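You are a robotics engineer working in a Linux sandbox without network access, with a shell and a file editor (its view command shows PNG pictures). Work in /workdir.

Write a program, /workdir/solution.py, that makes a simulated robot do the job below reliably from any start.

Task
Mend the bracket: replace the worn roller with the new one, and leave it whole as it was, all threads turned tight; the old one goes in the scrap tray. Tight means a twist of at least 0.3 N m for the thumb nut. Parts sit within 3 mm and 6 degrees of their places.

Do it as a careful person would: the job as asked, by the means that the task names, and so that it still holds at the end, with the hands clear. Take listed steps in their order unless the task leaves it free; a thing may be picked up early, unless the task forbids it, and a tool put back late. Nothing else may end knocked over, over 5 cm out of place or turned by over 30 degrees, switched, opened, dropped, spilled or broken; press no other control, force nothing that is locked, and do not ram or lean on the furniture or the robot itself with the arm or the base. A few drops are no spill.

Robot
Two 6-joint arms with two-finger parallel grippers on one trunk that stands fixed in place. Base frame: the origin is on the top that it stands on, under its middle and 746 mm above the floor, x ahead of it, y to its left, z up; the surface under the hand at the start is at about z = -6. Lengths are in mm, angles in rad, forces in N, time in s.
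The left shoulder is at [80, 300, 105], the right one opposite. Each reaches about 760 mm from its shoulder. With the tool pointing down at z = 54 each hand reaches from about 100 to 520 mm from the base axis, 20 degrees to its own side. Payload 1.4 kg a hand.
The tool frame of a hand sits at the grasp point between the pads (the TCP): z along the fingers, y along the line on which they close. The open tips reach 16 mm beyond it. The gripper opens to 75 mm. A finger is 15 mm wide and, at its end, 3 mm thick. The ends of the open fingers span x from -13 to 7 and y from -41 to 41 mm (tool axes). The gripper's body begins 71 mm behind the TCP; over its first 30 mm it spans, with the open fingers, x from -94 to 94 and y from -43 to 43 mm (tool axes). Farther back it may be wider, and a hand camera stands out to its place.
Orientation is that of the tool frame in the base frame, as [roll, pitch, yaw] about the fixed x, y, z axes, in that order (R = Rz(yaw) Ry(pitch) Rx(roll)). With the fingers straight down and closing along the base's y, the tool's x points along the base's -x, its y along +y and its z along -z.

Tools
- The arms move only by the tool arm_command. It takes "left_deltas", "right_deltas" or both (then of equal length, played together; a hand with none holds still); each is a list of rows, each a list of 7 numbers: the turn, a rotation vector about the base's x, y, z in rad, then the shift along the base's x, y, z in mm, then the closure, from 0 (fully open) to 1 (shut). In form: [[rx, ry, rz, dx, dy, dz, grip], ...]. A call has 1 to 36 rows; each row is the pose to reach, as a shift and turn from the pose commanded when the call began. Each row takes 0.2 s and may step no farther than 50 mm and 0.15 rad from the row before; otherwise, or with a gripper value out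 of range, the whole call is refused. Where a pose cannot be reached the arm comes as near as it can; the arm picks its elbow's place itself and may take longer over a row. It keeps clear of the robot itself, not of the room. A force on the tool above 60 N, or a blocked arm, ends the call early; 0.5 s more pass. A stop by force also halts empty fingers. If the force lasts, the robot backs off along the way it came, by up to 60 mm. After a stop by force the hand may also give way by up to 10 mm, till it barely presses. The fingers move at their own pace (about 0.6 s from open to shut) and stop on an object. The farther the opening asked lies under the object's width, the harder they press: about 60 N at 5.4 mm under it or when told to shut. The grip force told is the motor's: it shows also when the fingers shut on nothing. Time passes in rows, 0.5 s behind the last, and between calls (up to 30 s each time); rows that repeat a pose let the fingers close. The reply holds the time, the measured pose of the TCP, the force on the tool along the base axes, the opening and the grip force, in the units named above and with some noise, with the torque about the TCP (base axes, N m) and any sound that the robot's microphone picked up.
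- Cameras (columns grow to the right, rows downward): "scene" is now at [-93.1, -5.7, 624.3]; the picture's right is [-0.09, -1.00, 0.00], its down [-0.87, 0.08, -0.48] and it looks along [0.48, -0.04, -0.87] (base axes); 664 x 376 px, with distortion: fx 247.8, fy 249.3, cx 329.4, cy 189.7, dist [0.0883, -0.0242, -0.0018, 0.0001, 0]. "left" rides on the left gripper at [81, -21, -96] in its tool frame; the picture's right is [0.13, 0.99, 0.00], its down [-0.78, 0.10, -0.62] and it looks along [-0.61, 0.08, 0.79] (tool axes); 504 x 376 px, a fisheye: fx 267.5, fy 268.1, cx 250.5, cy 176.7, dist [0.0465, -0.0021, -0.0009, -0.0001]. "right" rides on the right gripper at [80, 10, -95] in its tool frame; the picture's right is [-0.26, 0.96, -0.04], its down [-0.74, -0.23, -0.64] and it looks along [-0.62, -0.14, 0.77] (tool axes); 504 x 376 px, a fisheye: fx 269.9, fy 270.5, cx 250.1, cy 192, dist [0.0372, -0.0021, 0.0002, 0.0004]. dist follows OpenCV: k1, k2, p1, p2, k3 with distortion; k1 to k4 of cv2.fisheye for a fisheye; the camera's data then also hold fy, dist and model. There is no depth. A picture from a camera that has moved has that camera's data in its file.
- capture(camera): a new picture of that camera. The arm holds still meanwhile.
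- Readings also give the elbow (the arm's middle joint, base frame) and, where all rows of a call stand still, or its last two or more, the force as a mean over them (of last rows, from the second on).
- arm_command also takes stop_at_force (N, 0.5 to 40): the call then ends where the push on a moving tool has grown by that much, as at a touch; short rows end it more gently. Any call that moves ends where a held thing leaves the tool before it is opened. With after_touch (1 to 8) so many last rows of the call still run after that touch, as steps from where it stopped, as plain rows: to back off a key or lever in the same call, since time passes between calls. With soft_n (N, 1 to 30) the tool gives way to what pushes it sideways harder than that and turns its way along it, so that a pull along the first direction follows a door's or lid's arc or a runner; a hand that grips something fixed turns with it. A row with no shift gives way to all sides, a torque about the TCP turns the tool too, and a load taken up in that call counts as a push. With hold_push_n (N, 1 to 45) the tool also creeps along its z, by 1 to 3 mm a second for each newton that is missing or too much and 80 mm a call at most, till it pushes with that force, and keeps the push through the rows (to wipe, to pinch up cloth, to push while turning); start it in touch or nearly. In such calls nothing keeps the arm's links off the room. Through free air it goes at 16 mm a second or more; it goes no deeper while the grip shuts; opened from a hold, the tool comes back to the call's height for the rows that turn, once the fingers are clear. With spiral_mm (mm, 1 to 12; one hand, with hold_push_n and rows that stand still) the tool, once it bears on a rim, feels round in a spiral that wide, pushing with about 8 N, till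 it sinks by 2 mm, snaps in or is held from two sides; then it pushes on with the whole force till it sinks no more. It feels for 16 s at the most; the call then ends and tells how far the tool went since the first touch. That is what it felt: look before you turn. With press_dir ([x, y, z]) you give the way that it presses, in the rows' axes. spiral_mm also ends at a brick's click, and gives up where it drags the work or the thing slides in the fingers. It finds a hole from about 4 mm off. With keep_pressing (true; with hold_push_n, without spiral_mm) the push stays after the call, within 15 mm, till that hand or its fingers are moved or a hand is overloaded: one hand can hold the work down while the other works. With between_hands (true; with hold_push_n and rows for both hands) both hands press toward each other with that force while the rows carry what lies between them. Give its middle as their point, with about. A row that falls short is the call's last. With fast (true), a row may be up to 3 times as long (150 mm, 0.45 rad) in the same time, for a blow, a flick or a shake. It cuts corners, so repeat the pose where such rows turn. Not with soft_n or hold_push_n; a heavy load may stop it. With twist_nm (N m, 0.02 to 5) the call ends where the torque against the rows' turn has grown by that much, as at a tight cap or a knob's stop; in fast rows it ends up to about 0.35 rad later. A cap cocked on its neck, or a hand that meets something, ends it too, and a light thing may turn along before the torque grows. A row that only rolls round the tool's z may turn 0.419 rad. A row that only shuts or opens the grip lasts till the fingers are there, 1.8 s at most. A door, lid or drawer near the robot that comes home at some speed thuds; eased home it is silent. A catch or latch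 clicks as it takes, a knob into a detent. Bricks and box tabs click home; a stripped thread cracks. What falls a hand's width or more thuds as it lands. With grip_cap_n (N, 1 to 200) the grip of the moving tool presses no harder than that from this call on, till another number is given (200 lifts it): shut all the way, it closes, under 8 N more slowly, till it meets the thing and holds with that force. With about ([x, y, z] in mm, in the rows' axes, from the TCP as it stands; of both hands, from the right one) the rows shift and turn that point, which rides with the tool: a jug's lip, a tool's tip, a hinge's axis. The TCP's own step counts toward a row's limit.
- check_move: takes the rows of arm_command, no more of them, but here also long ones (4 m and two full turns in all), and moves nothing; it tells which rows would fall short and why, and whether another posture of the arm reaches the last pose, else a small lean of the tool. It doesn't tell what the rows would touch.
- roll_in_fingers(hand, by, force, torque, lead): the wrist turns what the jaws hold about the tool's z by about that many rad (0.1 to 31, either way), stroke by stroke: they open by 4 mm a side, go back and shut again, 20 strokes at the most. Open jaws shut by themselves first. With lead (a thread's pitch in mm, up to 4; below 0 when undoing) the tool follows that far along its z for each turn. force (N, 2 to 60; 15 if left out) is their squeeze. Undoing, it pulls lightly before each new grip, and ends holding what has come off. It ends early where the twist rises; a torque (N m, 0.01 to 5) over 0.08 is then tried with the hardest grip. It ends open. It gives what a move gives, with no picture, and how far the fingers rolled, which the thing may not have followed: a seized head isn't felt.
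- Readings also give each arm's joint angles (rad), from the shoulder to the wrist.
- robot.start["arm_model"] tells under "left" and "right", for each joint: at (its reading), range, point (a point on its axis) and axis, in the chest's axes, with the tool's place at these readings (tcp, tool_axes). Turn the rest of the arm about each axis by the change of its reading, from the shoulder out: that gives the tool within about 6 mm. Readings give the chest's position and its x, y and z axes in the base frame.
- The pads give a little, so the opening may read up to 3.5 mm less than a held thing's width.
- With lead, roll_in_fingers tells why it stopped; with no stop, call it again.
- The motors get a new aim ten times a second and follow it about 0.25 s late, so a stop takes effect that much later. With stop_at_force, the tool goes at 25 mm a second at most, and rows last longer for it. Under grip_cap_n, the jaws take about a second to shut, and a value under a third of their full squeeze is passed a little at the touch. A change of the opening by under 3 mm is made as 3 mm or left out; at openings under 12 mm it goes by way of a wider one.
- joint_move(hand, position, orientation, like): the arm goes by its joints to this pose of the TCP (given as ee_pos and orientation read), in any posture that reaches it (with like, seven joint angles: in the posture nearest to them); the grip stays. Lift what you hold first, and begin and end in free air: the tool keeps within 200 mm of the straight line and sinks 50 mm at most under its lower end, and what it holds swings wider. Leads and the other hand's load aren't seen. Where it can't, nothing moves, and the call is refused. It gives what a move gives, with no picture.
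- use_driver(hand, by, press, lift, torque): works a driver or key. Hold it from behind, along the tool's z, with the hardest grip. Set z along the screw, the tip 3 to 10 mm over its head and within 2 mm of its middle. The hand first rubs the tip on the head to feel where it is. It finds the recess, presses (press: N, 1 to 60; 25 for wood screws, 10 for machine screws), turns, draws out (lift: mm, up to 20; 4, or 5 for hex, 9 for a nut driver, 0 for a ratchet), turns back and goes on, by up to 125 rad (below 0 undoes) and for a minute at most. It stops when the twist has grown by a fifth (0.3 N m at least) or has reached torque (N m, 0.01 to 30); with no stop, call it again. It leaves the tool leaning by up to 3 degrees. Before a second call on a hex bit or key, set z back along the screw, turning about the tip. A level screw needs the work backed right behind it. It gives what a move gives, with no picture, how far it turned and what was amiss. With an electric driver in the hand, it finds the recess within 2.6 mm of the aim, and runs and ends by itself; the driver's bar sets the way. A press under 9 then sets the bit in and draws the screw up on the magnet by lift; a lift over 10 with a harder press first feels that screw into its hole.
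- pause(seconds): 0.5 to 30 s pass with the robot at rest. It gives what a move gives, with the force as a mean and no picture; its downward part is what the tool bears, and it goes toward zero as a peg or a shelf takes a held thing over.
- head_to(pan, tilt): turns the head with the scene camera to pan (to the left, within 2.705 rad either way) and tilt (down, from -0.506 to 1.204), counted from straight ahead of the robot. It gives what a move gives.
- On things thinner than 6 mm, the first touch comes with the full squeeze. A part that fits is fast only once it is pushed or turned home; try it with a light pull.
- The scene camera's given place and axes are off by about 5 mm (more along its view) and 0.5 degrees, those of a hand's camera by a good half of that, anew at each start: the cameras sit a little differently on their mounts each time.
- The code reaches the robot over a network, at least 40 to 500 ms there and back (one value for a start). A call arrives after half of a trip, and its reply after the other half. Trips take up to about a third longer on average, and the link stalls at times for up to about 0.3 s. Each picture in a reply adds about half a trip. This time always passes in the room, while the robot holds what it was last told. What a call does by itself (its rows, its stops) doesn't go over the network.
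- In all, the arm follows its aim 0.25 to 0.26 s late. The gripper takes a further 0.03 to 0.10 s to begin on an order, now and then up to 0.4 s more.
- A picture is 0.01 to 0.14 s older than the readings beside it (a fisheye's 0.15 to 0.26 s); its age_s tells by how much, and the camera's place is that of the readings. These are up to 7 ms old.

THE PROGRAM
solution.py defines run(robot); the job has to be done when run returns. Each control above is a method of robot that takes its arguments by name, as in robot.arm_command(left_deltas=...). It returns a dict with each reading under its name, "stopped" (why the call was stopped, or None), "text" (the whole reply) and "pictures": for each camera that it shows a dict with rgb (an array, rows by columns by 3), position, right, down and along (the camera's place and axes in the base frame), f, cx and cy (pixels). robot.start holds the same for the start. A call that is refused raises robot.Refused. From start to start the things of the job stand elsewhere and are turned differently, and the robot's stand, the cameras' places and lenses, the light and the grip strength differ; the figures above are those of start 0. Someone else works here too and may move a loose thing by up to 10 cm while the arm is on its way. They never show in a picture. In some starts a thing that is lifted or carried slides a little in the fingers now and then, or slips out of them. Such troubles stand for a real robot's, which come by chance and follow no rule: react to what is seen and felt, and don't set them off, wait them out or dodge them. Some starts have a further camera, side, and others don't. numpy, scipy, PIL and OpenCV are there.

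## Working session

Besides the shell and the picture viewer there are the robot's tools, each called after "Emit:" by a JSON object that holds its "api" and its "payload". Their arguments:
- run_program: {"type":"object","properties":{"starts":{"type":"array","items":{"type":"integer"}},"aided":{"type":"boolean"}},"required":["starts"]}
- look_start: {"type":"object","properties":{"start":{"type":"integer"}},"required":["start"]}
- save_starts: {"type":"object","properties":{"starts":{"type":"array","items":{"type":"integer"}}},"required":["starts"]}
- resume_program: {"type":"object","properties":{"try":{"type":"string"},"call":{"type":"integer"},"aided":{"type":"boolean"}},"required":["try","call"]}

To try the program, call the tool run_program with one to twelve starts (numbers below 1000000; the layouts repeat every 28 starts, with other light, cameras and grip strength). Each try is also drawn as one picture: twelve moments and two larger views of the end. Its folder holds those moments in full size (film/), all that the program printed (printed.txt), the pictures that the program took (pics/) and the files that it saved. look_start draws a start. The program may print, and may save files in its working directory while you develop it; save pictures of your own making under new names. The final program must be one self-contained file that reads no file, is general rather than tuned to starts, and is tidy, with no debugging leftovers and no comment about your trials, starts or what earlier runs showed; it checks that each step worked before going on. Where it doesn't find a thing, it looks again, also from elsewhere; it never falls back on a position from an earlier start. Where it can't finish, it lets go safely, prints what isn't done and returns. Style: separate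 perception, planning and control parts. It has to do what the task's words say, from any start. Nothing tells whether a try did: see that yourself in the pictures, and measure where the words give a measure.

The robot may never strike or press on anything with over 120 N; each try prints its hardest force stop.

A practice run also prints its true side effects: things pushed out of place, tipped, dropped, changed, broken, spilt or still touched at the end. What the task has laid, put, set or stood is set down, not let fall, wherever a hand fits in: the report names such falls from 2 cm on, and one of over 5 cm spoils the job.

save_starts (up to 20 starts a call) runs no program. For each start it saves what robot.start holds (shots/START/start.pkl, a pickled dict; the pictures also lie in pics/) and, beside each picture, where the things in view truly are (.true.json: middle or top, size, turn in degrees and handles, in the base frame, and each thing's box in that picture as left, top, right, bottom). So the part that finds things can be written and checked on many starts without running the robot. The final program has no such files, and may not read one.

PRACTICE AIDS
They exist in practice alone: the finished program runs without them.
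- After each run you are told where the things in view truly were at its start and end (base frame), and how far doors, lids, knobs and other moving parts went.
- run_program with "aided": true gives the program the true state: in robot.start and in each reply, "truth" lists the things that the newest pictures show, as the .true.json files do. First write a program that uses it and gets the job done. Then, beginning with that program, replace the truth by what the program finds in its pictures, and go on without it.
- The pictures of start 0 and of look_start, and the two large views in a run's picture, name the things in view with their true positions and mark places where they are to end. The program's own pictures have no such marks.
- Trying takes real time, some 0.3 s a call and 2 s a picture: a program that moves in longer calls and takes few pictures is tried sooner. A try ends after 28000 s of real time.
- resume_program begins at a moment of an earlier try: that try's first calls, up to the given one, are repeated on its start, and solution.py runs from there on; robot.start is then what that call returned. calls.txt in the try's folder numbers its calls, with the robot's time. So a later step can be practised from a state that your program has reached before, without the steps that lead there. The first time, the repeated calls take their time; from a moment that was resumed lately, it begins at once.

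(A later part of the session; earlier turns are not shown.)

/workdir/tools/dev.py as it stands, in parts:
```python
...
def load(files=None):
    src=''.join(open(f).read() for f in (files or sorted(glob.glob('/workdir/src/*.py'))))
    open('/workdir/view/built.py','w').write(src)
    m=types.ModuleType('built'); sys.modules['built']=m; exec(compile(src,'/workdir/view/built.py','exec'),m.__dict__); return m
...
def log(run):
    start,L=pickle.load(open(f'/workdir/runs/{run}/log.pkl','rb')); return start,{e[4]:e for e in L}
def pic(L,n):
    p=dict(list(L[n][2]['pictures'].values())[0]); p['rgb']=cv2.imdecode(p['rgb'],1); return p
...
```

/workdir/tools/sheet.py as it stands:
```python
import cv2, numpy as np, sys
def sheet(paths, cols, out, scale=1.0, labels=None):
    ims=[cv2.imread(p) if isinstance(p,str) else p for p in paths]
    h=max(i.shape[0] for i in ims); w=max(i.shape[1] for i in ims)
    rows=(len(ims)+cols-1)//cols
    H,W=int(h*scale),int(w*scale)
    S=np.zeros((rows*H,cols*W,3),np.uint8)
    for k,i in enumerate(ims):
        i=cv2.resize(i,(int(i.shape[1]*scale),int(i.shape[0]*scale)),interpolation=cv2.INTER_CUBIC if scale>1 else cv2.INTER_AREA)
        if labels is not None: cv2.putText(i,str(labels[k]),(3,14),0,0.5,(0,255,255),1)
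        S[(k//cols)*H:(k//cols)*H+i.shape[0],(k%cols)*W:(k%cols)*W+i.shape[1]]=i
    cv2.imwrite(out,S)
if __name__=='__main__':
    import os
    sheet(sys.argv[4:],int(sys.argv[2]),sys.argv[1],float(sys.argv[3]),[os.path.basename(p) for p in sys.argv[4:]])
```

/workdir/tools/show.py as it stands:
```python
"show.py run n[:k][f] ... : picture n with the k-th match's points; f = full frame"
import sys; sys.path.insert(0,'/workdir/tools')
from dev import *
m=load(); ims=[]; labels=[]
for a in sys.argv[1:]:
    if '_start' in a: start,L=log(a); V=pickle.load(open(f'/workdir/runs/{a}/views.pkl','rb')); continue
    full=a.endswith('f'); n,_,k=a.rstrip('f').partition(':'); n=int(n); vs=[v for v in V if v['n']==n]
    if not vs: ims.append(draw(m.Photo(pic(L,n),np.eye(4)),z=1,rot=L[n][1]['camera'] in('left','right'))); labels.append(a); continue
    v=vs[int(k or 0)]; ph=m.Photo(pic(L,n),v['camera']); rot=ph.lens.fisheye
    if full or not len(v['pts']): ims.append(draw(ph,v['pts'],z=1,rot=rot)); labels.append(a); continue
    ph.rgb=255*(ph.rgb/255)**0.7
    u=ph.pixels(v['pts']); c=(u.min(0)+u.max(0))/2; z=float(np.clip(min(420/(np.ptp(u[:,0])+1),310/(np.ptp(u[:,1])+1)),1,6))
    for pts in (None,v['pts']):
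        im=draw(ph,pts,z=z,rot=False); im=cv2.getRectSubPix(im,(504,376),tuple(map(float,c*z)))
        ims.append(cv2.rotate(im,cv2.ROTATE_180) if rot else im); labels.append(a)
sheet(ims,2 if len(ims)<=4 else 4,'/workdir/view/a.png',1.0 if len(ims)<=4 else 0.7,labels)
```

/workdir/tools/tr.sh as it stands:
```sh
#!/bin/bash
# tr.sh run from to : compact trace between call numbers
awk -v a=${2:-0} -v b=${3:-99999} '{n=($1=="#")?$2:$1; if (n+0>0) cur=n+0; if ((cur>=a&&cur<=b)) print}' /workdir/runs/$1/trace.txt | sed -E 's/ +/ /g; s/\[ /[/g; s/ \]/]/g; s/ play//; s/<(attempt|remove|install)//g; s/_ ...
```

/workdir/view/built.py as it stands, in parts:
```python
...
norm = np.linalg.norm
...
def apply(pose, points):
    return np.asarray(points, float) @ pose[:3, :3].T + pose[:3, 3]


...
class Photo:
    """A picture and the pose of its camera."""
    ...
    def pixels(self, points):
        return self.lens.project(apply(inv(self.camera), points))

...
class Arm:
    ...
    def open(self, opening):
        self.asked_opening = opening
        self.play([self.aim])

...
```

```bash
cd /workdir && for r in 32 33 35 38 40; do echo "# $r"; awk '/^== step 14/{on=1} /^== step 16/{on=0} on&&/height_over/' runs/020_start$r/trace.txt | sed -E 's/ +/ /g; s/\[_m<height_over_seat<look_at_post\]//' | head -3; done; n=$(awk '/^== step 15/{on=1} on&&/height_over/{print $1; exit}' runs/020_start32/trace.txt); python tools/show.py 020_start104 717:1 719:1 020_start32 $n:1 020_start36 835 2>&1 | tail -1;  W=150 tools/tr.sh 020_start32 1159 1180 | grep -v "bracket\]" | tail -16;  W=150 tools/tr.sh 020_start36 828 838
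```

```text
# 32
 1148 match  n=37 q=0.61 [-0.5 -0.6 0.6 0. -0. 0. ]
 1177 match  n=37 q=0.85 [ 0.1 0.5 -0.5 -0. 0. -0. ]
# 33
 780 match  n=37 q=0.46 [ 0.4 -0.2 -0.4 0. 0. -0. ]
 782 match  n=21 q=0.89 [ 0.4 -0.3 -0.4 0. 0. -0. ]
 798 match  n=19 q=0.84 [-0.3 0.2 -0.6 0. -0. -0. ]
# 35
 772 match  n=38 q=0.34 [ 0.4 -0. 0.1 0. 0. 0. ]
 774 match  n=38 q=0.33 [ 0.4 -0.1 0.3 0. 0. 0. ]
 830 match  n=37 q=0.39 [ 0.6 -0. -0.1 -0. 0. 0. ]
# 38
 757 match  n=37 q=0.45 [-0.2 -0.2 -0.3 0. -0. -0. ]
 759 match  n=22 q=0.69 [-0.1 0. -0.7 0. 0. 0. ]
 772 match  n=38 q=0.58 [ 0.1 -0.2 -0.1 -0. 0. 0. ]
# 40
 851 match  n=40 q=0.41 [-0.5 -0.1 2. 0. -0. 0. ]
 853 match  n=40 q=0.46 [-0.5 -0.1 1.9 0. -0. 0. ]
 888 match  n=39 q=0.41 [-0.5 0. 1.5 0. -0. 0. ]
IndexError: list index out of range
 1166 [settle<line_up<put_on_post] r tips [-94.8 -1.9 113.5] F [-0.2 0.5 0.5] Tz -0.01 o 19.4 part [-95. -0.8 110.9]
 1167 [settle<line_up<put_on_post] r tips [-94.6 -1.4 114.5] F [-0.8 -0.4 -0.8] Tz -0.01 o 19.4 part [-94.9 -0.3 111.8]
 1168 [move<push_to<slide_down] r tips [-94.9 -0.9 111.6] F [0.1 -0.3 0.3] Tz -0.01 o 19.4 part [-95.2 0.1 108.9]
 1169 [push_to<slide_down<put_on_post] r tips [-94.8 -0.9 108.7] F [-0.1 -0.3 -0.2] Tz 0.01 o 19.4 part [-95. 0.2 106.]
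 1170 [move<push_to<slide_down] r tips [-94.8 -0.9 95.1] F [-0.2 0.3 0.8] Tz -0.01 o 20.5 part [-95. 0.2 92.5]
 1171 [move<push_to<slide_down] r tips [-94.5 -0.5 90.8] F [-0.3 0.4 1.] Tz 0.01 o 20.5 part [-94.8 0.6 88.1]
 1172 [push_to<slide_down<put_on_post] r tips [-94.6 -0.7 89.] F [-0.8 -0.3 1.] Tz -0.02 o 20.5 part [-94.9 0.4 86.3]
 1173 [move<slide_down<put_on_post] r tips [-94.3 -0.3 89.3] F [1.2 1.1 2.2] Tz -0.01 o 20.5 part [-94.6 0.8 86.6]
 1174 [open<let_go<release] r tips [-94.8 -0.3 88.9] F [-0.1 0.3 1.1] Tz 0.03 o 34.3
 1175 [move<travel<hover] r tips [-95. -0.9 135.1] F [-0.5 -0.6 -1.] Tz 0.03 o 34.3
 1176 [travel<hover<look_at_post] r tips [-94.9 0.2 135.7] F [0.5 0. 0.1] Tz 0.02 o 74.4
 1177 match [height_over_seat<look_at_post] n=37 q=0.85 [0.1 0.5 -0.5 -0. 0. -0.]
== step 16 fit the thumb nut call 1177 t 1309.5 size 0.9504 bracket [275.14 -144.83 -50.31]
 1179 [travel<pick_up<fetch] r tips [239.9 -115.1 84.4] F [1.2 -0.4 0.4] Tz -0.01 o 74.4
 1180 match [fit<spot] n=62 q=0.95 [-0.9 0. -0.2 -0. 0. 0.]
 1180 spot thumb nut True [335.7 -390.6 -0.3]
 828 [travel<pick_up<fetch] r tips [247.3 -84.4 82.9] F [-0.2 0.9 0.3] Tz -0.06 o 74.7
 829 match [fit<spot] n=42 q=1.00 [-0.3 -1.1 -0.1 0. -0. -0.]
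 829 spot bush True [300. -367. 0.]
 830 [move<pick_up<fetch] r tips [249.3 -82.6 22.1] F [0.1 0. 0.2] Tz -0.03 o 36.6
 831 [settle<pick_up<fetch] r tips [247.9 -84.2 18.8] F [-0.4 0.1 0.4] Tz -0.01 o 36.6
 832 match [fit<spot] n=42 q=1.00 [0.4 0.4 0.1 -0. 0. 0.]
 832 spot bush True [300.4 -366.8 0.1]
 833 [move<pick_up<fetch] r tips [248. -84.3 18.7] F [-0.2 0.1 -0.5] Tz 0.0 o 36.6
 834 [move<pick_up<fetch] r tips [248.1 -83.2 4.8] F [0.4 -0.4 0.8] Tz -0.02 o 36.6
 835 [settle<pick_up<fetch] r tips [247.4 -84.3 2.9] F [-1.5 0.4 -1.3] Tz 0.08 o 36.6
 836 [shut<grip<pick_up] r tips [247.8 -83.6 2.9] F [1.3 -0.1 -0.3] Tz 0.01 o 15.2
 837 [shut<grip<pick_up] r tips [247.7 -83.6 2.9] F [0.4 0.1 0.] Tz -0.02 o 15.2
 838 [open<grip<pick_up] r tips [247.8 -83.7 2.9] F [-0.7 -0.5 0.] Tz 0.04 o 37.2
While trying to fit the bush: the fingers missed the bush
```

```bash
cd /workdir && grep "==" runs/020_start32/trace.txt | tail -3 | cut -c1-60; python - <<'E'
import sys; sys.path.insert(0,'/workdir/tools')
from dev import *
m=load(); run='020_start32'; s,L=log(run); V=pickle.load(open(f'/workdir/runs/{run}/views.pkl','rb'))
vs=[v for v in V if v['n']>=1177 and 'look_at_bracket' in v['tag']]; ims=[];lab=[]
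for v in vs:
    ph=m.Photo(pic(L,v['n']),v['camera']); P=m.apply(v['pose'],np.array((-105,0,75))*v['size']); c=ph.pixels(P); z=np.linalg.norm(P-v['camera'][:3,3])/130
    I=cv2.resize((255*(ph.rgb/255)**.7).astype(np.uint8)[:,:,::-1],None,fx=z,fy=z); ims.append(cv2.rotate(cv2.getRectSubPix(I,(230,200),tuple(map(float,c*z))),cv2.ROTATE_180)); lab.append(str(v['n'])+L[v['n']][1]['camera'][0])
print(len(ims)); sheet(ims[:42],7,'/workdir/view/a.png',0.85,lab)
E
```

```text
== step 16 fit the thumb nut call 1177 t 1309.5 size 0.9504 
== step 17 fit the thumb nut call 1309 t 1556.5 size 0.9500 
== step 18 take the hands clear call 1428 t 1792.2 size 0.94
33
```

View /workdir/view/a.png

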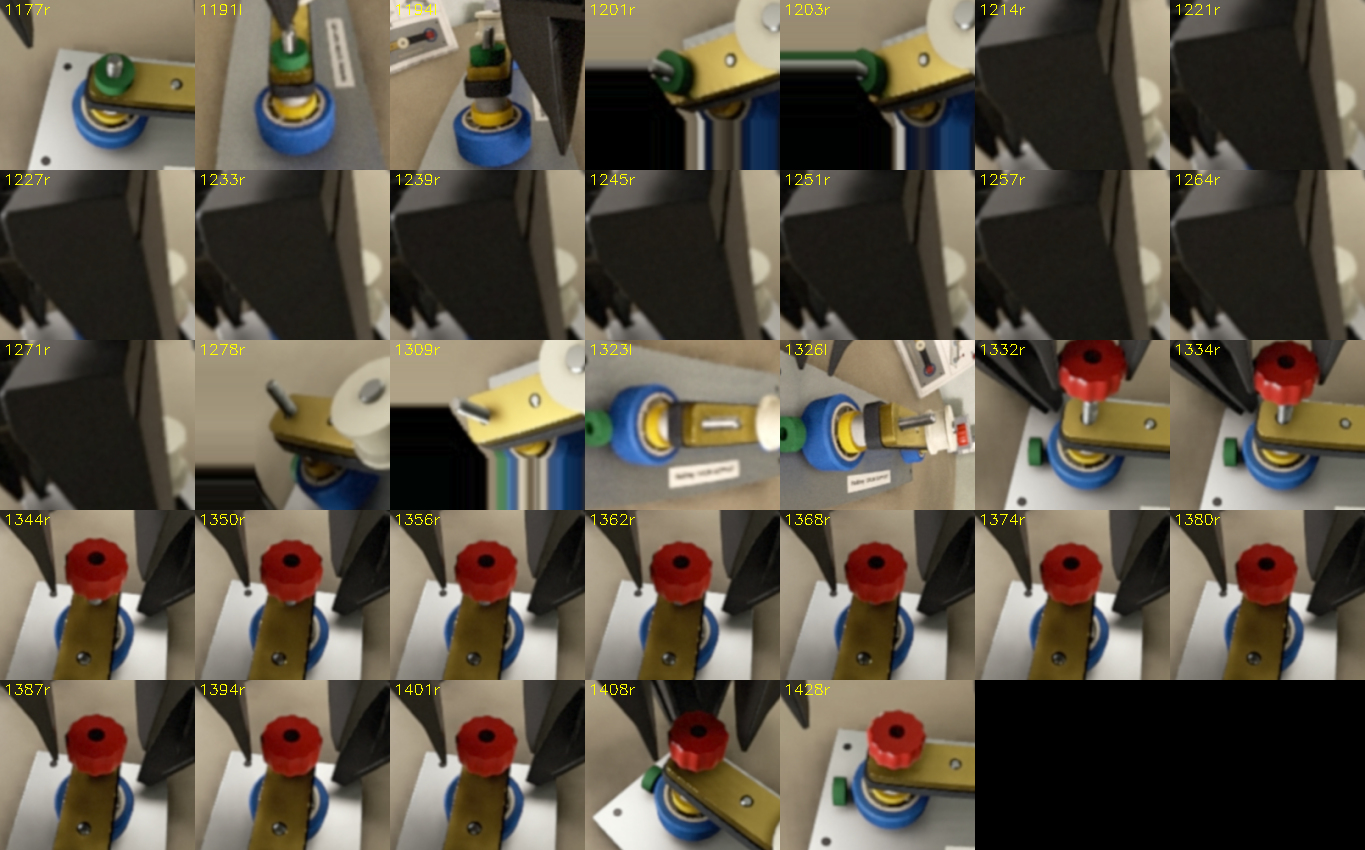

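```bash
cd /workdir && W=130 tools/tr.sh 020_start32 1190 1280 | grep "#\|bracket\|l tips\|turn_nut<screw" | cut -c1-150; python - <<'E'
import sys; sys.path.insert(0,'/workdir/tools')
from dev import *
s,L=log('020_start32')
for n in range(1198,1280,6):
    r=L[n][2]
    if 'left_ee_pos' in r: print(n,r['time'],r['left_ee_pos'],r['left_ft_force'])
E
ls runs/020_start32/film; python tools/show.py 020_start32 1214f 1271f 1278f 1203f
```

```text
 1190 [travel<hover<touch_plate] l tips [-165.9 -39.2 155.2] F [-0.5 1.3 -0.3] Tz -0.02 o 74.6
 1191 match [bracket] n=507 q=0.92 [0.4 -0.8 0.4 -0.2 -0. -0.1]
 1192 [move<touch_plate<plate_held] l tips [-135.3 -53.3 155.5] F [0.4 -1.3 1.3] Tz 0.0 o 44.0
 1193 [move<touch_plate<plate_held] l tips [-134.4 -53.7 46.] F [0.3 -0.3 0.2] Tz 0.02 o 13.6
 1194 match [bracket] n=366 q=0.83 [0.2 -0.5 0.4 -0.1 -0.1 -0.2]
 1195 [move<touch_plate<plate_held] l tips [-134.5 -55.1 29.6] F [-0.5 0.2 0.8] Tz 0.03 o 13.6
 1196 [settle<touch_plate<plate_held] l tips [-135.9 -53.5 25.4] F [0.2 1. 0.] Tz -0.02 o 13.6
 1198 [move<touch_plate<plate_held] l tips [-135.5 -53.6 19.5] F [-0.9 0.7 5.2] Tz 0.02 o 13.6
 1199 [bear_down<plate_held<__enter__] l tips [-136.9 -53.1 17.7] F [0.1 -0.3 19.] Tz 0.04 o 13.6
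 1201 match [bracket] n=458 q=0.80 [-0.6 -0.5 -0.3 -0.2 0. 0.2]
 1203 match [bracket] n=454 q=0.79 [-0. -1.1 -0.3 -0.2 0. 0.]
 1211 [turn_nut<screw_on] r tips [94.2 -0.7 109.2] F [-0.7 0. 2.1] Tz 0.01 o 27.5 part [95.4 -1.3 101.8]
 1214 match [bracket] n=377 q=0.89 [0.2 -0.8 0.4 0. 0. 0.1]
 1218 [turn_nut<screw_on] r tips [94.3 0.2 112.1] F [-0.6 0.2 -1.5] Tz 0.02 o 26.8 part [94.9 -0.2 101.3]
 1221 match [bracket] n=375 q=0.89 [-0.5 0.2 0.4 0.1 0. 0.2]
 1224 [turn_nut<screw_on] r tips [94.9 -0.3 111.6] F [1.2 0.8 0.6] Tz 0.04 o 26.8 part [94.9 -0.3 100.9]
 1227 match [bracket] n=372 q=0.90 [-1.2 0.4 0.4 0.1 0. 0.3]
 1230 [turn_nut<screw_on] r tips [96.3 -1.2 110.4] F [0.5 1. 1.1] Tz 0.02 o 26.8 part [96.7 -1.4 100.2]
 1233 match [bracket] n=373 q=0.90 [0.5 0.3 0.4 0.1 0. -0.1]
 1236 [turn_nut<screw_on] r tips [95. -0.7 109.6] F [1.1 -0.6 -0.7] Tz 0.03 o 27.1 part [95.3 -0.9 99.3]
 1239 match [bracket] n=374 q=0.89 [0.2 0.4 0.4 0.1 0. -0.]
 1242 [turn_nut<screw_on] r tips [95.6 -1.1 109.4] F [1.5 0.3 1.4] Tz 0.01 o 27.1 part [95.7 -1.2 99.]
 1245 match [bracket] n=373 q=0.89 [0.1 0.2 0.4 0.1 0.1 -0.2]
 1248 [turn_nut<screw_on] r tips [95.9 -0.7 107.5] F [-0.2 -1.4 0.5] Tz -0.03 o 27.3 part [94.9 -0.3 98.]
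 1251 match [bracket] n=372 q=0.90 [0.1 0.5 0.4 0.1 0. -0.1]
 1254 [turn_nut<screw_on] r tips [95.5 -0.7 107.5] F [0.1 -0.5 -0.7] Tz 0.02 o 27.5 part [95.6 -0.8 97.9]
 1257 match [bracket] n=375 q=0.90 [-0.2 0.3 0.3 0.1 0. 0.1]
 1261 [turn_nut<screw_on] r tips [95.1 -0.7 106.7] F [-0.6 0.2 0.5] Tz -0.02 o 27.5 part [96.1 -1.1 97.1]
 1264 match [bracket] n=372 q=0.90 [-0.3 0.4 0.4 0.1 0. 0.]
 1268 [turn_nut<screw_on] r tips [95.8 -0.9 105.2] F [0.8 1.4 -0.3] Tz 0.04 o 27.5 part [96. -1. 96.]
 1271 match [bracket] n=373 q=0.90 [-0. 0.4 0.4 0.1 -0. 0.1]
 # 1274 arm_command ['stopped in row 30 (right hand): the torque grew by the amount asked; the commanded pose is now the measured 
 1274 [turn_nut<screw_on] r tips [94.8 -1.6 104.9] F [-0.5 1.5 0.] Tz -0.03 o 26.8 part [94.9 -1.5 95.9]
 1275 [bear_down<screw_on] l tips [-136.2 -51.5 17.4] F [0. 0.4 15.3] Tz 0.0 o 13.6
 1278 match [bracket] n=567 q=0.74 [0.1 -0.5 0.7 0.2 -0.1 -0.1]
1198 1344.7 [154.4, -70.9, 35.6] [-0.9, 0.7, 5.2]
1204 1352.5 [154.4, -69.6, 33.9] [0.1, -0.1, 18.0]
1210 1359.6 [154.4, -69.6, 33.9] [0.0, -0.1, 18.6]
1216 1369.6 [154.4, -69.6, 33.9] [-1.6, 0.5, 18.4]
1222 1382.9 [154.4, -69.6, 33.9] [0.1, -0.1, 19.2]
1228 1396.5 [154.4, -69.6, 33.9] [-1.1, 0.0, 18.6]
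1234 1410.5 [154.4, -69.6, 33.9] [-0.5, 0.2, 17.5]
1240 1423.9 [154.4, -69.7, 33.9] [-0.6, 0.4, 18.0]
1246 1437.2 [154.3, -69.7, 33.9] [-1.1, 0.0, 17.1]
1252 1450.6 [154.4, -69.7, 33.9] [-0.5, 0.9, 18.0]
1258 1463.9 [154.4, -69.7, 33.9] [0.0, -0.1, 16.6]
1270 1499.2 [154.4, -69.7, 33.9] [-0.1, 0.5, 18.2]
1276 1513.3 [154.2, -70.3, 33.7] [-0.1, -0.8, 15.6]
00_0s.png
01_45s.png
02_108s.png
03_165s.png
04_258s.png
05_395s.png
06_603s.png
07_746s.png
08_918s.png
09_1128s.png
10_1545s.png
11_1796s.png
```

View /workdir/view/a.png

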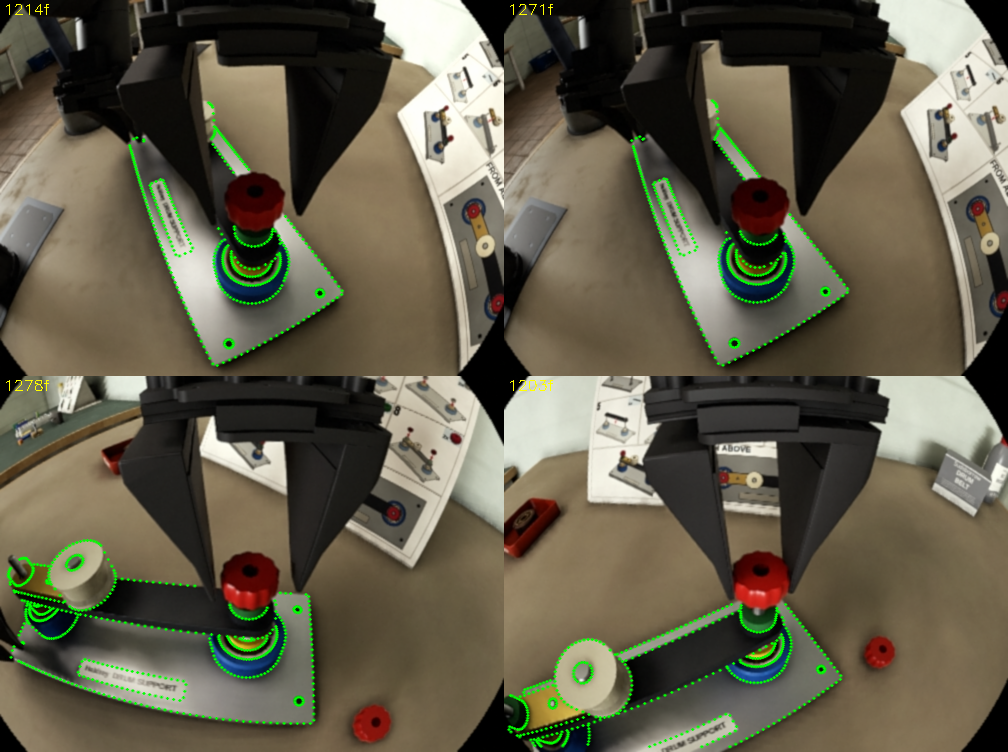

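```bash
cd /workdir && ls && wc -l src/*.py && cat src/n_job.py
```

```text
__pycache__
pics
runs
shots
solution.py
src
start0
tools
view
  100 src/a_geometry.py
  101 src/b_shapes.py
   46 src/c_parts.py
  265 src/d_photo.py
  156 src/e_calib.py
   82 src/f_overhead.py
  216 src/g_scene.py
  240 src/h_plan.py
  212 src/m_arm.py
  535 src/n_job.py
 1953 total
# ======================================================================================
# Control: handling the parts
# ======================================================================================

class Handler:
    """Finds, picks up, lays down, takes off and fits single parts."""

    def __init__(self, robot):
        calibration = Calibration(robot.start)
        self.arms = [Arm(robot, side, calibration) for side in ("right", "left")]
        self.worker, self.helper = self.arms
        self.worker.other, self.helper.other = self.helper, self.worker
        self.scene = Scene(robot, calibration, self.arms)
        self.planner = Planner(self.scene)
        self.holding = False

    def go_to_rest(self, arm):
        if norm(arm.goal - arm.rest) > 1:
            arm.travel(arm.rest, None if arm.load else FULL_OPENING)

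    def make_way(self, arm):
        """Takes the other arm back to its rest, unless it holds the plate."""
        if not self.holding:
            self.go_to_rest(arm.other)

    def look_around(self):
        """Photos from the fixed cameras, then from each hand in turn, near and far."""
        yield from map(self.scene.chart_table, self.scene.fixed_photos())
        for radius, arm in itertools.product((DRAWN_IN, 315), (self.worker, self.helper)):
            self.make_way(arm)
            for tool in self.planner.table_views(arm, radius):
                arm.travel(tool, None if arm.load else FULL_OPENING)
                yield self.scene.chart_table(self.scene.photo(arm))
            yield from map(self.scene.chart_table, self.scene.fixed_photos())

    def look_at_bracket(self, arm):
        photo = self.scene.look_at_bracket(arm)
        if not photo:
            any(map(self.scene.follow_bracket, self.scene.fixed_photos()))
            raise Trouble("the bracket isn't where it was")
        return photo

    def hover(self, arm, aim, opening=None):
        """Goes to a pose that aim() gives by the bracket's place, till a look confirms that place."""
        for _ in range(4):
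            arm.travel(aim(), opening)
            photo = self.look_at_bracket(arm)
            if norm(tips_of(aim()) - tips_of(arm.tool)) < 10:
                break
        return photo

    def look_at_post(self, part):
        """Notes how high a part stands on its post, if it is there."""
        arm, scene = self.worker, self.scene
        self.make_way(arm)
        grasp, part.rise = self.planner.post_grasp(arm, part), part.rise or UNSEATED
        photo = self.hover(arm, lambda: arm.overhead(scene.seat(part) @ grasp), FULL_OPENING)
        rise = scene.height_over_seat(part, photo, part.rise)
        part.rise = None if rise is None else rise * (rise > 2.3)

    def search(self, part):
        """Finds a part whose place isn't known."""
        part.pose = None
        if not any(self.scene.spot(part, photo) for photo in self.look_around()):
            part.decoys.clear()
            raise Trouble(f"the {part.name} can't be found")

    def grip(self, arm, part, squeeze=None):
        """Shuts the fingers on a part and notes how it sits in them."""
        kind, size, pose = part.kind, self.scene.size, self.scene.pose(part)
        arm.shut(squeeze or kind.squeeze)
        tool, point = arm.tool, kind.grip_point * size
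        depth = apply(inv(pose), tips_of(tool))[2]
        too_deep = part.rise is not None and depth < 0.5
        if too_deep or depth > kind.solids[0].profile[-1, 1] * size - 1.8 or not -5 < arm.opening - kind.width * size < 2.5:
            part.pose = part.rise = None
            arm.open(kind.width + 14)
            raise Trouble(f"the fingers missed the {part.name}")
        heading = heading_of(tool)
        turn = 0.0 if kind.is_round or np.cos(heading - yaw_of(pose)) > 0 else np.pi
        part.grip = part.first_grip = inv(hand_pose(point, turn, np.arcsin(tool[:3, 2] @ along(heading))))
        part.grip[:3, 3] += (apply(inv(tool) @ pose, point) - apply(part.grip, point)) * [1, 0, 1]
        part.grip_doubt = spread(1.0, 0.3, 0.5, 0.005, 0.008, 1e-4 if kind.is_round else 0.006)
        part.holder, part.pose, part.rise, arm.load = arm, None, None, part

    def release(self, part, pose=None, rise=None):
        part.pose, part.rise = pose, rise
        part.holder.let_go()

    def pick_up(self, arm, part, leans, onward=None):
        """Picks up a loose part, following it if it has been moved. False if no such grasp reaches it."""
        scene, kind = self.scene, part.kind
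        for _ in range(6):
            if part.pose is None:
                self.search(part)
            self.make_way(arm)
            grasp = self.planner.table_grasp(arm, part, leans, onward)
            if grasp is None:
                return False
            planned = part.pose
            arm.travel(raised(planned @ grasp, 70), FULL_OPENING)
            if not scene.spot(part, scene.photo(arm)):
                part.decoys.append(planned[:3, 3])
                part.pose = None
            elif norm((part.pose - planned)[:3, 3]) < 8:
                planned = part.pose
                arm.move(raised(planned @ grasp, kind.solids[0].profile[-1, 1] - kind.grip_point[2] + 8), 12, kind.width + 14)
                arm.settle(2.0)
                if scene.spot(part, scene.photo(arm)) and norm((part.pose - planned)[:3, 3]) < 6:
                    arm.move(part.pose @ inv(planned) @ arm.goal)
                    arm.move(part.pose @ grasp, 5)
                    arm.settle(1.0)
                    self.grip(arm, part)
                    arm.move(raised(arm.goal, 20), 7)
                    return True
        raise Trouble(f"the {part.name} isn't where it was seen")

    def set_down(self, part, pose):
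        """Lowers a held part till it bears on what is under the pose, lets it go and sees that it stays."""
        arm, scene = part.holder, self.scene
        arm.move(raised(pose, 18) @ inv(part.grip), 18)
        scene.gauge(part, scene.photo(arm))
        arm.move(raised(pose, 7) @ inv(part.grip), 6)
        arm.settle(2.0)
        for depth in (4, 7, 10):
            arm.move(raised(pose, -depth) @ inv(part.grip), 3)
            if scene.pose(part)[2, 3] > pose[2, 3] - depth + 1.5:
                break
        rest = scene.pose(part)
        arm.move(raised(arm.goal, 2))
        self.release(part, flat_pose(*rest[:2, 3], yaw_of(rest), rest[2, 3]))
        arm.move(raised(arm.goal, 45), 12)

    def lay_aside(self, part, taker=None):
        """Sets a held part down on a free place of the table."""
        arm, scene = part.holder, self.scene
        for _ in range(5):
            pose = self.planner.parking(arm, part, taker or arm, None if taker else self.helper)
            arm.travel(arm.overhead(pose @ inv(part.grip)))
            if scene.is_free(part.kind, pose, scene.photo(arm)):
                self.set_down(part, pose)
                if not scene.spot(part, scene.photo(arm)):
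                    part.pose = None
                    raise Trouble(f"the {part.name} didn't stay where it was put")
                return
        raise Trouble(f"there is no free place for the {part.name}")

    def fetch(self, arm, part, onward):
        """Gets a loose part into an arm's fingers, by way of a nearer place on the table if need be."""
        for _ in range(3):
            if part.holder is arm and self.planner.setting(arm, part.kind, inv(part.grip), onward)[1] < 0.15:
                return
            if part.holder:
                self.lay_aside(part, arm)
            if self.pick_up(arm, part, SMALL_LEANS, onward):
                return
            if not any(self.pick_up(hand, part, ALL_LEANS)
                       for hand in sorted(self.arms, key=lambda hand: norm(part.pose[:3, 3] - hand.foot))):
                break
            self.lay_aside(part, arm)
        if not part.holder:
            part.decoys.append(part.pose[:3, 3])
            part.pose = None
        raise Trouble(f"the {part.name} is out of reach")

    def reach_down_to(self, part, grasp):
        """Puts the worker's open fingers round a part that is on its post."""
        arm, scene = self.worker, self.scene
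        self.hover(arm, lambda: scene.on_bracket(part.post, HOVER) @ grasp, part.kind.width + 14)
        arm.move(scene.on_bracket(part.post, HOVER) @ grasp)
        arm.settle(2.5)
        arm.move(scene.pose(part) @ grasp, 8)
        arm.settle(1.0)

    def height_of(self, part):
        """The height of a held part's underside at its higher hole, in the bracket's nominal size."""
        holes = [(x * self.scene.size, 0, 0) for x in part.kind.holes]
        return apply(self.scene.pose(part), holes)[:, 2].max() / self.scene.size

    def wiggle(self, part, sideways, down=0.0):
        """Pushes a held part round in circles, and swings a long one, so that it finds its way past an edge."""
        arm, twist = part.holder, sideways * np.ptp(part.kind.holes) / 2500
        centre = arm.aim + arm.lead_for(-UP * down)
        arm.play([centre + arm.lead_for(along(angle) * sideways, UP * twist * np.sin(angle * 0.75))
                  for angle in np.arange(16) * np.pi / 4] + [centre])

    def draw_off(self, part):
        """Draws a held part straight up off its post, without lifting the bracket along."""
        arm, size = part.holder, self.scene.size
        for _ in range(16):
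            height = self.height_of(part)
            if height > POST_TOP + 3:
                return
            lag = (arm.goal @ part.grip)[2, 3] - height * size
            arm.move(raised(arm.goal, 15 - lag), 4)
            if self.height_of(part) < height + 4:
                self.wiggle(part, 1.0)
        raise Trouble(f"the {part.name} sticks on its post")

    def take_off(self, part):
        self.make_way(self.worker)
        self.reach_down_to(part, self.planner.post_grasp(self.worker, part))
        self.grip(self.worker, part, max(15, part.kind.squeeze))
        self.draw_off(part)

    def line_up(self, part):
        """Brings a held part just over its post."""
        arm, scene = part.holder, self.scene
        self.make_way(arm)
        over = scene.on_bracket(part.post, HOVER)
        spin = inv(over) @ self.planner.setting(arm, part.kind, inv(part.grip), over, 1.0)[0]

        def aim(height=HOVER):
            return scene.on_bracket(part.post, height) @ spin @ inv(part.grip)
        if not scene.gauge(part, self.hover(arm, lambda: aim(HOVER + 8))):
            self.lay_aside(part)
            raise Trouble(f"the {part.name} sits askew in the fingers")
        arm.move(aim(), 4)
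        scene.gauge(part, self.look_at_bracket(arm))
        arm.move(aim(POST_TOP + 3), 2)
        arm.settle(0.9, np.ptp(part.kind.holes) / 2)

    def slide_down(self, part, floor):
        """Slides a held part down its post to about the floor, working it past the edges on the way."""
        arm, size = part.holder, self.scene.size

        def push_to(height, below):
            """Lowers the part to a height and pushes on lightly. Tells whether it gets below the other height."""
            goal = raised(arm.goal, height * size - (arm.goal @ part.grip)[2, 3])
            if self.height_of(part) > height + 10:
                arm.move(raised(goal, 5), 5)
            arm.move(goal, 2)
            arm.play([arm.aim + arm.lead_for(-UP * force) for force in (0.7, 1.4, 2.0)])
            for sideways in (1.0, 1.5, 2.0, 2.5, 3.0):
                if self.height_of(part) < below:
                    break
                self.wiggle(part, sideways, 0.2)
            return self.height_of(part) < below
        edges = [edge for edge in (POST_TOP, PIN_TOP if part.kind is IDLER else SHANK_TOP)
                 if floor < edge < self.height_of(part) + 2]
        if not (all(push_to(edge - 1.5, edge - 2.7) for edge in edges)
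                and (push_to(floor - 1, floor + 2.5) or self.height_of(part) < floor + 6)):
            self.draw_off(part)
            raise Trouble(f"the {part.name} caught on its post")
        arm.move(raised(arm.goal, -1.5))

    def touch_plate(self, part):
        """Sets the helper's fingertips on the plate. Returns a way to work on the part that stays free."""
        helper, scene = self.helper, self.scene
        back = inv(scene.calibration.bracket)

        def now(tool, height=0.0):
            return raised(scene.calibration.bracket @ back @ tool, height)
        way, self.worker.rest, tools, press = self.planner.hold(self.worker, helper, part)
        self.make_way(helper)
        self.hover(helper, lambda: now(pose_of(-100 * press[:3, 2] * [1, 1, 0]) @ press, CARRY), FULL_OPENING)
        helper.move(now(press, CARRY), 20, PRESS_OPENING)
        helper.move(now(press, 25), 15)
        self.look_at_bracket(helper)
        helper.move(now(press, 8), 6)
        helper.settle(2.0)
        if not self.worker.may_go(*map(now, tools)):
            raise Trouble("the hands would be in each other's way")
        helper.move(now(press, -3), 3)
        return way

    def bear_down(self):
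        helper = self.helper
        helper.play([helper.aim + helper.lead_for(-UP * force) for force in np.linspace(0, HOLDING_FORCE, 9)])

    @contextlib.contextmanager
    def plate_held(self, part):
        """Has the helper press the plate down while the worker is at a part, and gives the way to work on it."""
        way, helper = self.touch_plate(part), self.helper
        self.bear_down()
        self.holding = True
        try:
            yield way
        finally:
            self.holding = False
            self.get_clear(self.worker)
            self.go_to_rest(self.worker)
            self.ease_off(helper)
            self.go_to_rest(helper)

    def get_clear(self, arm):
        """Lets go of a held part that is still on its post."""
        part = arm.load
        if part and self.height_of(part) < POST_TOP - 2 and self.scene.over_plate(tips_of(arm.tool)):
            self.release(part, rise=max(UNSEATED, self.height_of(part) - SEATS[NUT]) if part.kind is NUT else UNSEATED)

    def ease_off(self, arm):
        """Takes a push or a pull away by degrees."""
        arm.play(np.linspace(arm.aim, arm.reach(arm.goal), 7)[1:])

    def pull_off_ring(self, ring):
        """Pulls the ring off its tight seat while the helper holds the plate down."""
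        arm = self.worker
        with self.plate_held(ring) as grasp:
            self.reach_down_to(ring, grasp)
            self.grip(arm, ring)
            unloaded, height = arm.aim, self.height_of(ring)
            for force in np.arange(3, 32, 2):
                arm.play([unloaded + arm.lead_for(UP * (force - less)) for less in (1, 0)])
                if self.height_of(ring) > height + 5:
                    break
            arm.goal = raised(arm.goal, (self.height_of(ring) - height) * self.scene.size)
            self.draw_off(ring)

    def press_on_ring(self, ring):
        """Pushes the ring home with the fingertips on its top, astride the post."""
        arm = self.worker
        top = self.scene.on_bracket(ring.post, SEATS[RING] + RING.height)[:3, 3]
        touch = pose_of(top - tips_of(arm.goal)) @ arm.goal
        arm.move(raised(touch, 9))
        arm.open(17.0)
        arm.settle(1.0)
        arm.move(raised(touch, -2), 4)
        unloaded = arm.aim
        for force in np.arange(3, 53, 3):
            if "snap" in arm.sounds:
                break
            arm.play([unloaded + arm.lead_for(-UP * (force - less)) for less in (1.5, 0)])
        self.ease_off(arm)
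        arm.move(raised(touch, 9))
        arm.open(RING.width + 12)
        if "snap" not in arm.sounds:
            raise Trouble("the retaining ring doesn't snap on")

    def turn_nut(self, nut, angle, step=0.13, lift=0.0, **options):
        """Turns the worker's hand about a nut's post, following the thread if it holds the nut."""
        arm, axis = self.worker, self.scene.seat(nut)[:3, 3]
        climb = THREAD_PITCH * self.scene.size / (2 * np.pi) if arm.load else 0.0
        tools = [raised(turned(arm.goal, UP * a, axis), climb * a) for a in np.linspace(0, angle, int(abs(angle) / step) + 2)]
        return arm.follow(tools[1:] + [raised(tools[-1], lift)], **options)

    def regrip_nut(self, nut, rise, heading, lean, squeeze):
        """Lets a nut go, turns the hand back to a heading and grips it anew."""
        arm, scene = self.worker, self.scene
        self.release(nut, rise=rise)
        facing = bearing(scene.seat(nut)[:3, 3] - arm.foot)
        self.turn_nut(nut, wrap(heading - facing) - wrap(heading_of(arm.goal) - facing), 0.28, fast=True)
        self.look_at_bracket(arm)
        arm.move(scene.pose(nut) @ self.planner.grasp_of(NUT, heading - yaw_of(scene.pose(nut)), lean))
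        arm.settle(1.5)
        self.grip(arm, nut, squeeze)

    def unscrew(self, nut):
        """Undoes a nut stroke by stroke till it follows a light pull."""
        arm, scene, rise = self.worker, self.scene, nut.rise
        with self.plate_held(nut) as (lean, sweep):
            start = bearing(scene.seat(nut)[:3, 3] - arm.foot) - sweep
            self.reach_down_to(nut, self.planner.grasp_of(NUT, start - yaw_of(scene.seat(nut)), lean))
            self.grip(arm, nut, 55)
            for stroke in range(int(25 / sweep)):
                height = self.height_of(nut)
                self.turn_nut(nut, 2 * sweep, 0.13 if stroke else 0.06, lift=7.5)
                if self.height_of(nut) > height + 3.3:
                    return self.draw_off(nut)
                arm.move(raised(arm.goal, -7.5))
                rise = min(rise + THREAD_PITCH * scene.size * sweep / np.pi, THREAD_LENGTH)
                self.regrip_nut(nut, rise, start, lean, NUT.squeeze)
            raise Trouble("a thumb nut doesn't come off")

    def screw_on(self, nut, lean, sweep):
        """Runs a held nut down its thread, slowly near the end, and tightens it."""
        arm, scene = self.worker, self.scene
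        facing = bearing(scene.seat(nut)[:3, 3] - arm.foot)
        climb = THREAD_PITCH * scene.size / (2 * np.pi)
        rise, drag = min(self.height_of(nut) - SEATS[NUT], THREAD_LENGTH) * scene.size, [0.05]
        for _ in range(int(25 / sweep)):
            angle = -sweep - wrap(heading_of(arm.goal) - facing)
            rise = max(rise + climb * angle, UNSEATED)
            if self.turn_nut(nut, angle, 0.13 if rise > 1.2 else 0.07, twist_nm=0.2):
                self.bear_down()
                self.regrip_nut(nut, rise, facing + 0.6, lean, 60)
                if self.tighten(nut, np.median(drag)):
                    return self.release(nut, rise=UNSEATED)
            drag.append(arm.torque[2])
            self.regrip_nut(nut, rise, facing + sweep, lean, NUT.squeeze)
        raise Trouble("a thumb nut doesn't get tight")

    def tighten(self, nut, drag):
        """Twists a held nut till it resists with the wanted torque beyond the wrist's own drag."""
        arm, felt = self.worker, [0.0, 0.0]
        for _ in range(40):
            self.turn_nut(nut, -0.03)
            felt.append(arm.torque[2] - drag)
            if np.mean(felt[-3:]) > NUT_TORQUE:
                return True
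        return False


# ======================================================================================
# Control: the job
# ======================================================================================

HOLDING_FORCE = 16.0
NUT_TORQUE = 0.48
ATTEMPTS = 6


class Job(Handler):
    """The steps of the repair. Each can be begun again from whatever state a mishap has left."""

    def get_bearings(self):
        scene = self.scene
        start_photos = list(scene.fixed_photos(scene.robot.start["pictures"]))
        if not any(map(scene.find_bracket, itertools.chain(start_photos, self.look_around()))):
            raise Trouble("the bracket can't be found")
        self.worker, self.helper = self.planner.worker_and_helper()
        self.make_way(self.worker)
        photos = []
        for tool in self.planner.bracket_views(self.worker):
            self.worker.travel(tool, FULL_OPENING)
            photos += filter(None, [scene.look_at_bracket(self.worker, (0.01, 15, 50))])
        if len(photos) < 3:
            raise Trouble("the hand camera doesn't show the bracket")
        self.post = scene.name_rollers(photos)
        photos = list(map(scene.chart_table, photos + start_photos))
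        photos += itertools.islice(self.look_around(), 3 + 2 * len(scene.fixed_cameras))
        scene.tray = next((tray for tray in map(find_tray, photos[::-1]) if tray is not None), None)
        roller = scene.parts[ROLLER, self.post]
        if not any(scene.spot(roller, photo) for photo in photos[::-1]):
            self.search(roller)
        for arm in self.arms:
            arm.swing_radius = self.planner.swing_radius(arm)

    def track_down(self, part):
        """Finds a part that has got lost: it may be on its post."""
        if self.scene.pose(part) is None:
            self.look_at_post(part)
        if self.scene.pose(part) is None:
            self.search(part)

    def remove(self, part, taker=None):
        self.track_down(part)
        if part.rise is not None:
            {NUT: self.unscrew, RING: self.pull_off_ring}.get(part.kind, self.take_off)(part)
        elif not part.holder:
            self.fetch(self.worker, part, self.scene.on_bracket(part.post, HOVER))
        self.lay_aside(part, taker)

    def put_on_post(self, part):
        """Gets a part, that is held or already on its post, as far down as it slides."""
        if part.holder:
            self.line_up(part)
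        else:
            self.reach_down_to(part, self.planner.post_grasp(self.worker, part))
            self.grip(self.worker, part)
        self.slide_down(part, SEATS[part.kind] + THREAD_LENGTH * (part.kind is NUT))

    def install(self, part):
        self.track_down(part)
        if part.rise is None:
            self.fetch(self.worker, part, self.scene.on_bracket(part.post, HOVER))
            self.worker.sounds = ""
        if part.kind is NUT:
            with self.plate_held(part) as strokes:
                self.put_on_post(part)
                self.screw_on(part, *strokes)
        else:
            self.put_on_post(part)
            self.release(part, rise=UNSEATED)
        if part.kind is RING:
            self.press_on_ring(part)
        self.look_at_post(part)
        if not part.seated:
            raise Trouble(f"the {part.name} isn't on its seat")

    def locate_tray(self):
        self.scene.tray = next((tray for tray in map(find_tray, self.look_around()) if tray is not None), None)
        if self.scene.tray is None:
            raise Trouble("the scrap tray can't be found")

    def scrap(self, part):
        scene = self.scene
        if scene.tray is None:
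            self.locate_tray()
        arm = min(self.arms, key=lambda arm: norm(scene.tray[:3, 3] - arm.foot))
        self.track_down(part)
        if part.rise is not None:
            self.take_off(part)
        self.fetch(arm, part, raised(scene.tray, TRAY_FLOOR))
        for _ in range(3):
            pose = self.planner.setting(arm, part.kind, inv(part.grip), raised(scene.tray, TRAY_FLOOR))[0]
            arm.travel(arm.overhead(pose @ inv(part.grip)))
            if scene.spot_tray(scene.photo(arm)) and norm((scene.tray - pose)[:2, 3]) < 25:
                pose[:2, 3] = scene.tray[:2, 3]
                arm.move(arm.overhead(pose @ inv(part.grip)))
                return self.set_down(part, pose)
            self.go_to_rest(arm)
            self.locate_tray()
        raise Trouble("the scrap tray isn't where it was seen")

    def withdraw(self):
        for arm in self.arms:
            self.go_to_rest(arm)

    def steps(self):
        """What is to be done after a first look: pairs of words and an action."""
        parts = self.scene.parts
        stack = [parts[kind, post] for kind in (NUT, BUSH) for post in (-POST_X, POST_X)]
        stack += [parts[IDLER, 0], parts[BRACE, 0], parts[SPACER, self.post], parts[RING, self.post]]
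        steps = [(f"take off the {part.name}", functools.partial(self.remove, part)) for part in stack]
        steps += [("put the worn roller in the scrap tray", functools.partial(self.scrap, parts[WORN_ROLLER, self.post]))]
        steps += [(f"fit the {part.name}", functools.partial(self.install, part))
                  for part in [parts[ROLLER, self.post]] + stack[::-1]]
        return steps + [("take the hands clear", self.withdraw)]

    def attempt(self, words, action):
        for _ in range(ATTEMPTS):
            try:
                action()
                return True
            except (Trouble, self.scene.robot.Refused) as trouble:
                print(f"While trying to {words}: {trouble}")
        return False

    def give_up(self, undone):
        print("Not done:", "; ".join(undone))
        for arm in self.arms:
            self.attempt("lay down what is held", lambda: arm.load and self.lay_aside(arm.load))
        self.attempt("take the hands clear", self.withdraw)


def run(robot):
    job = Job(robot)
    if not job.attempt("find the things", job.get_bearings):
        return job.give_up(["the whole repair"])
    steps = job.steps()
    for number, (words, action) in enumerate(steps):
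        if not job.attempt(words, action):
            return job.give_up([words for words, _ in steps[number:]])
    print("The roller is replaced and both thumb nuts are tight.")
```

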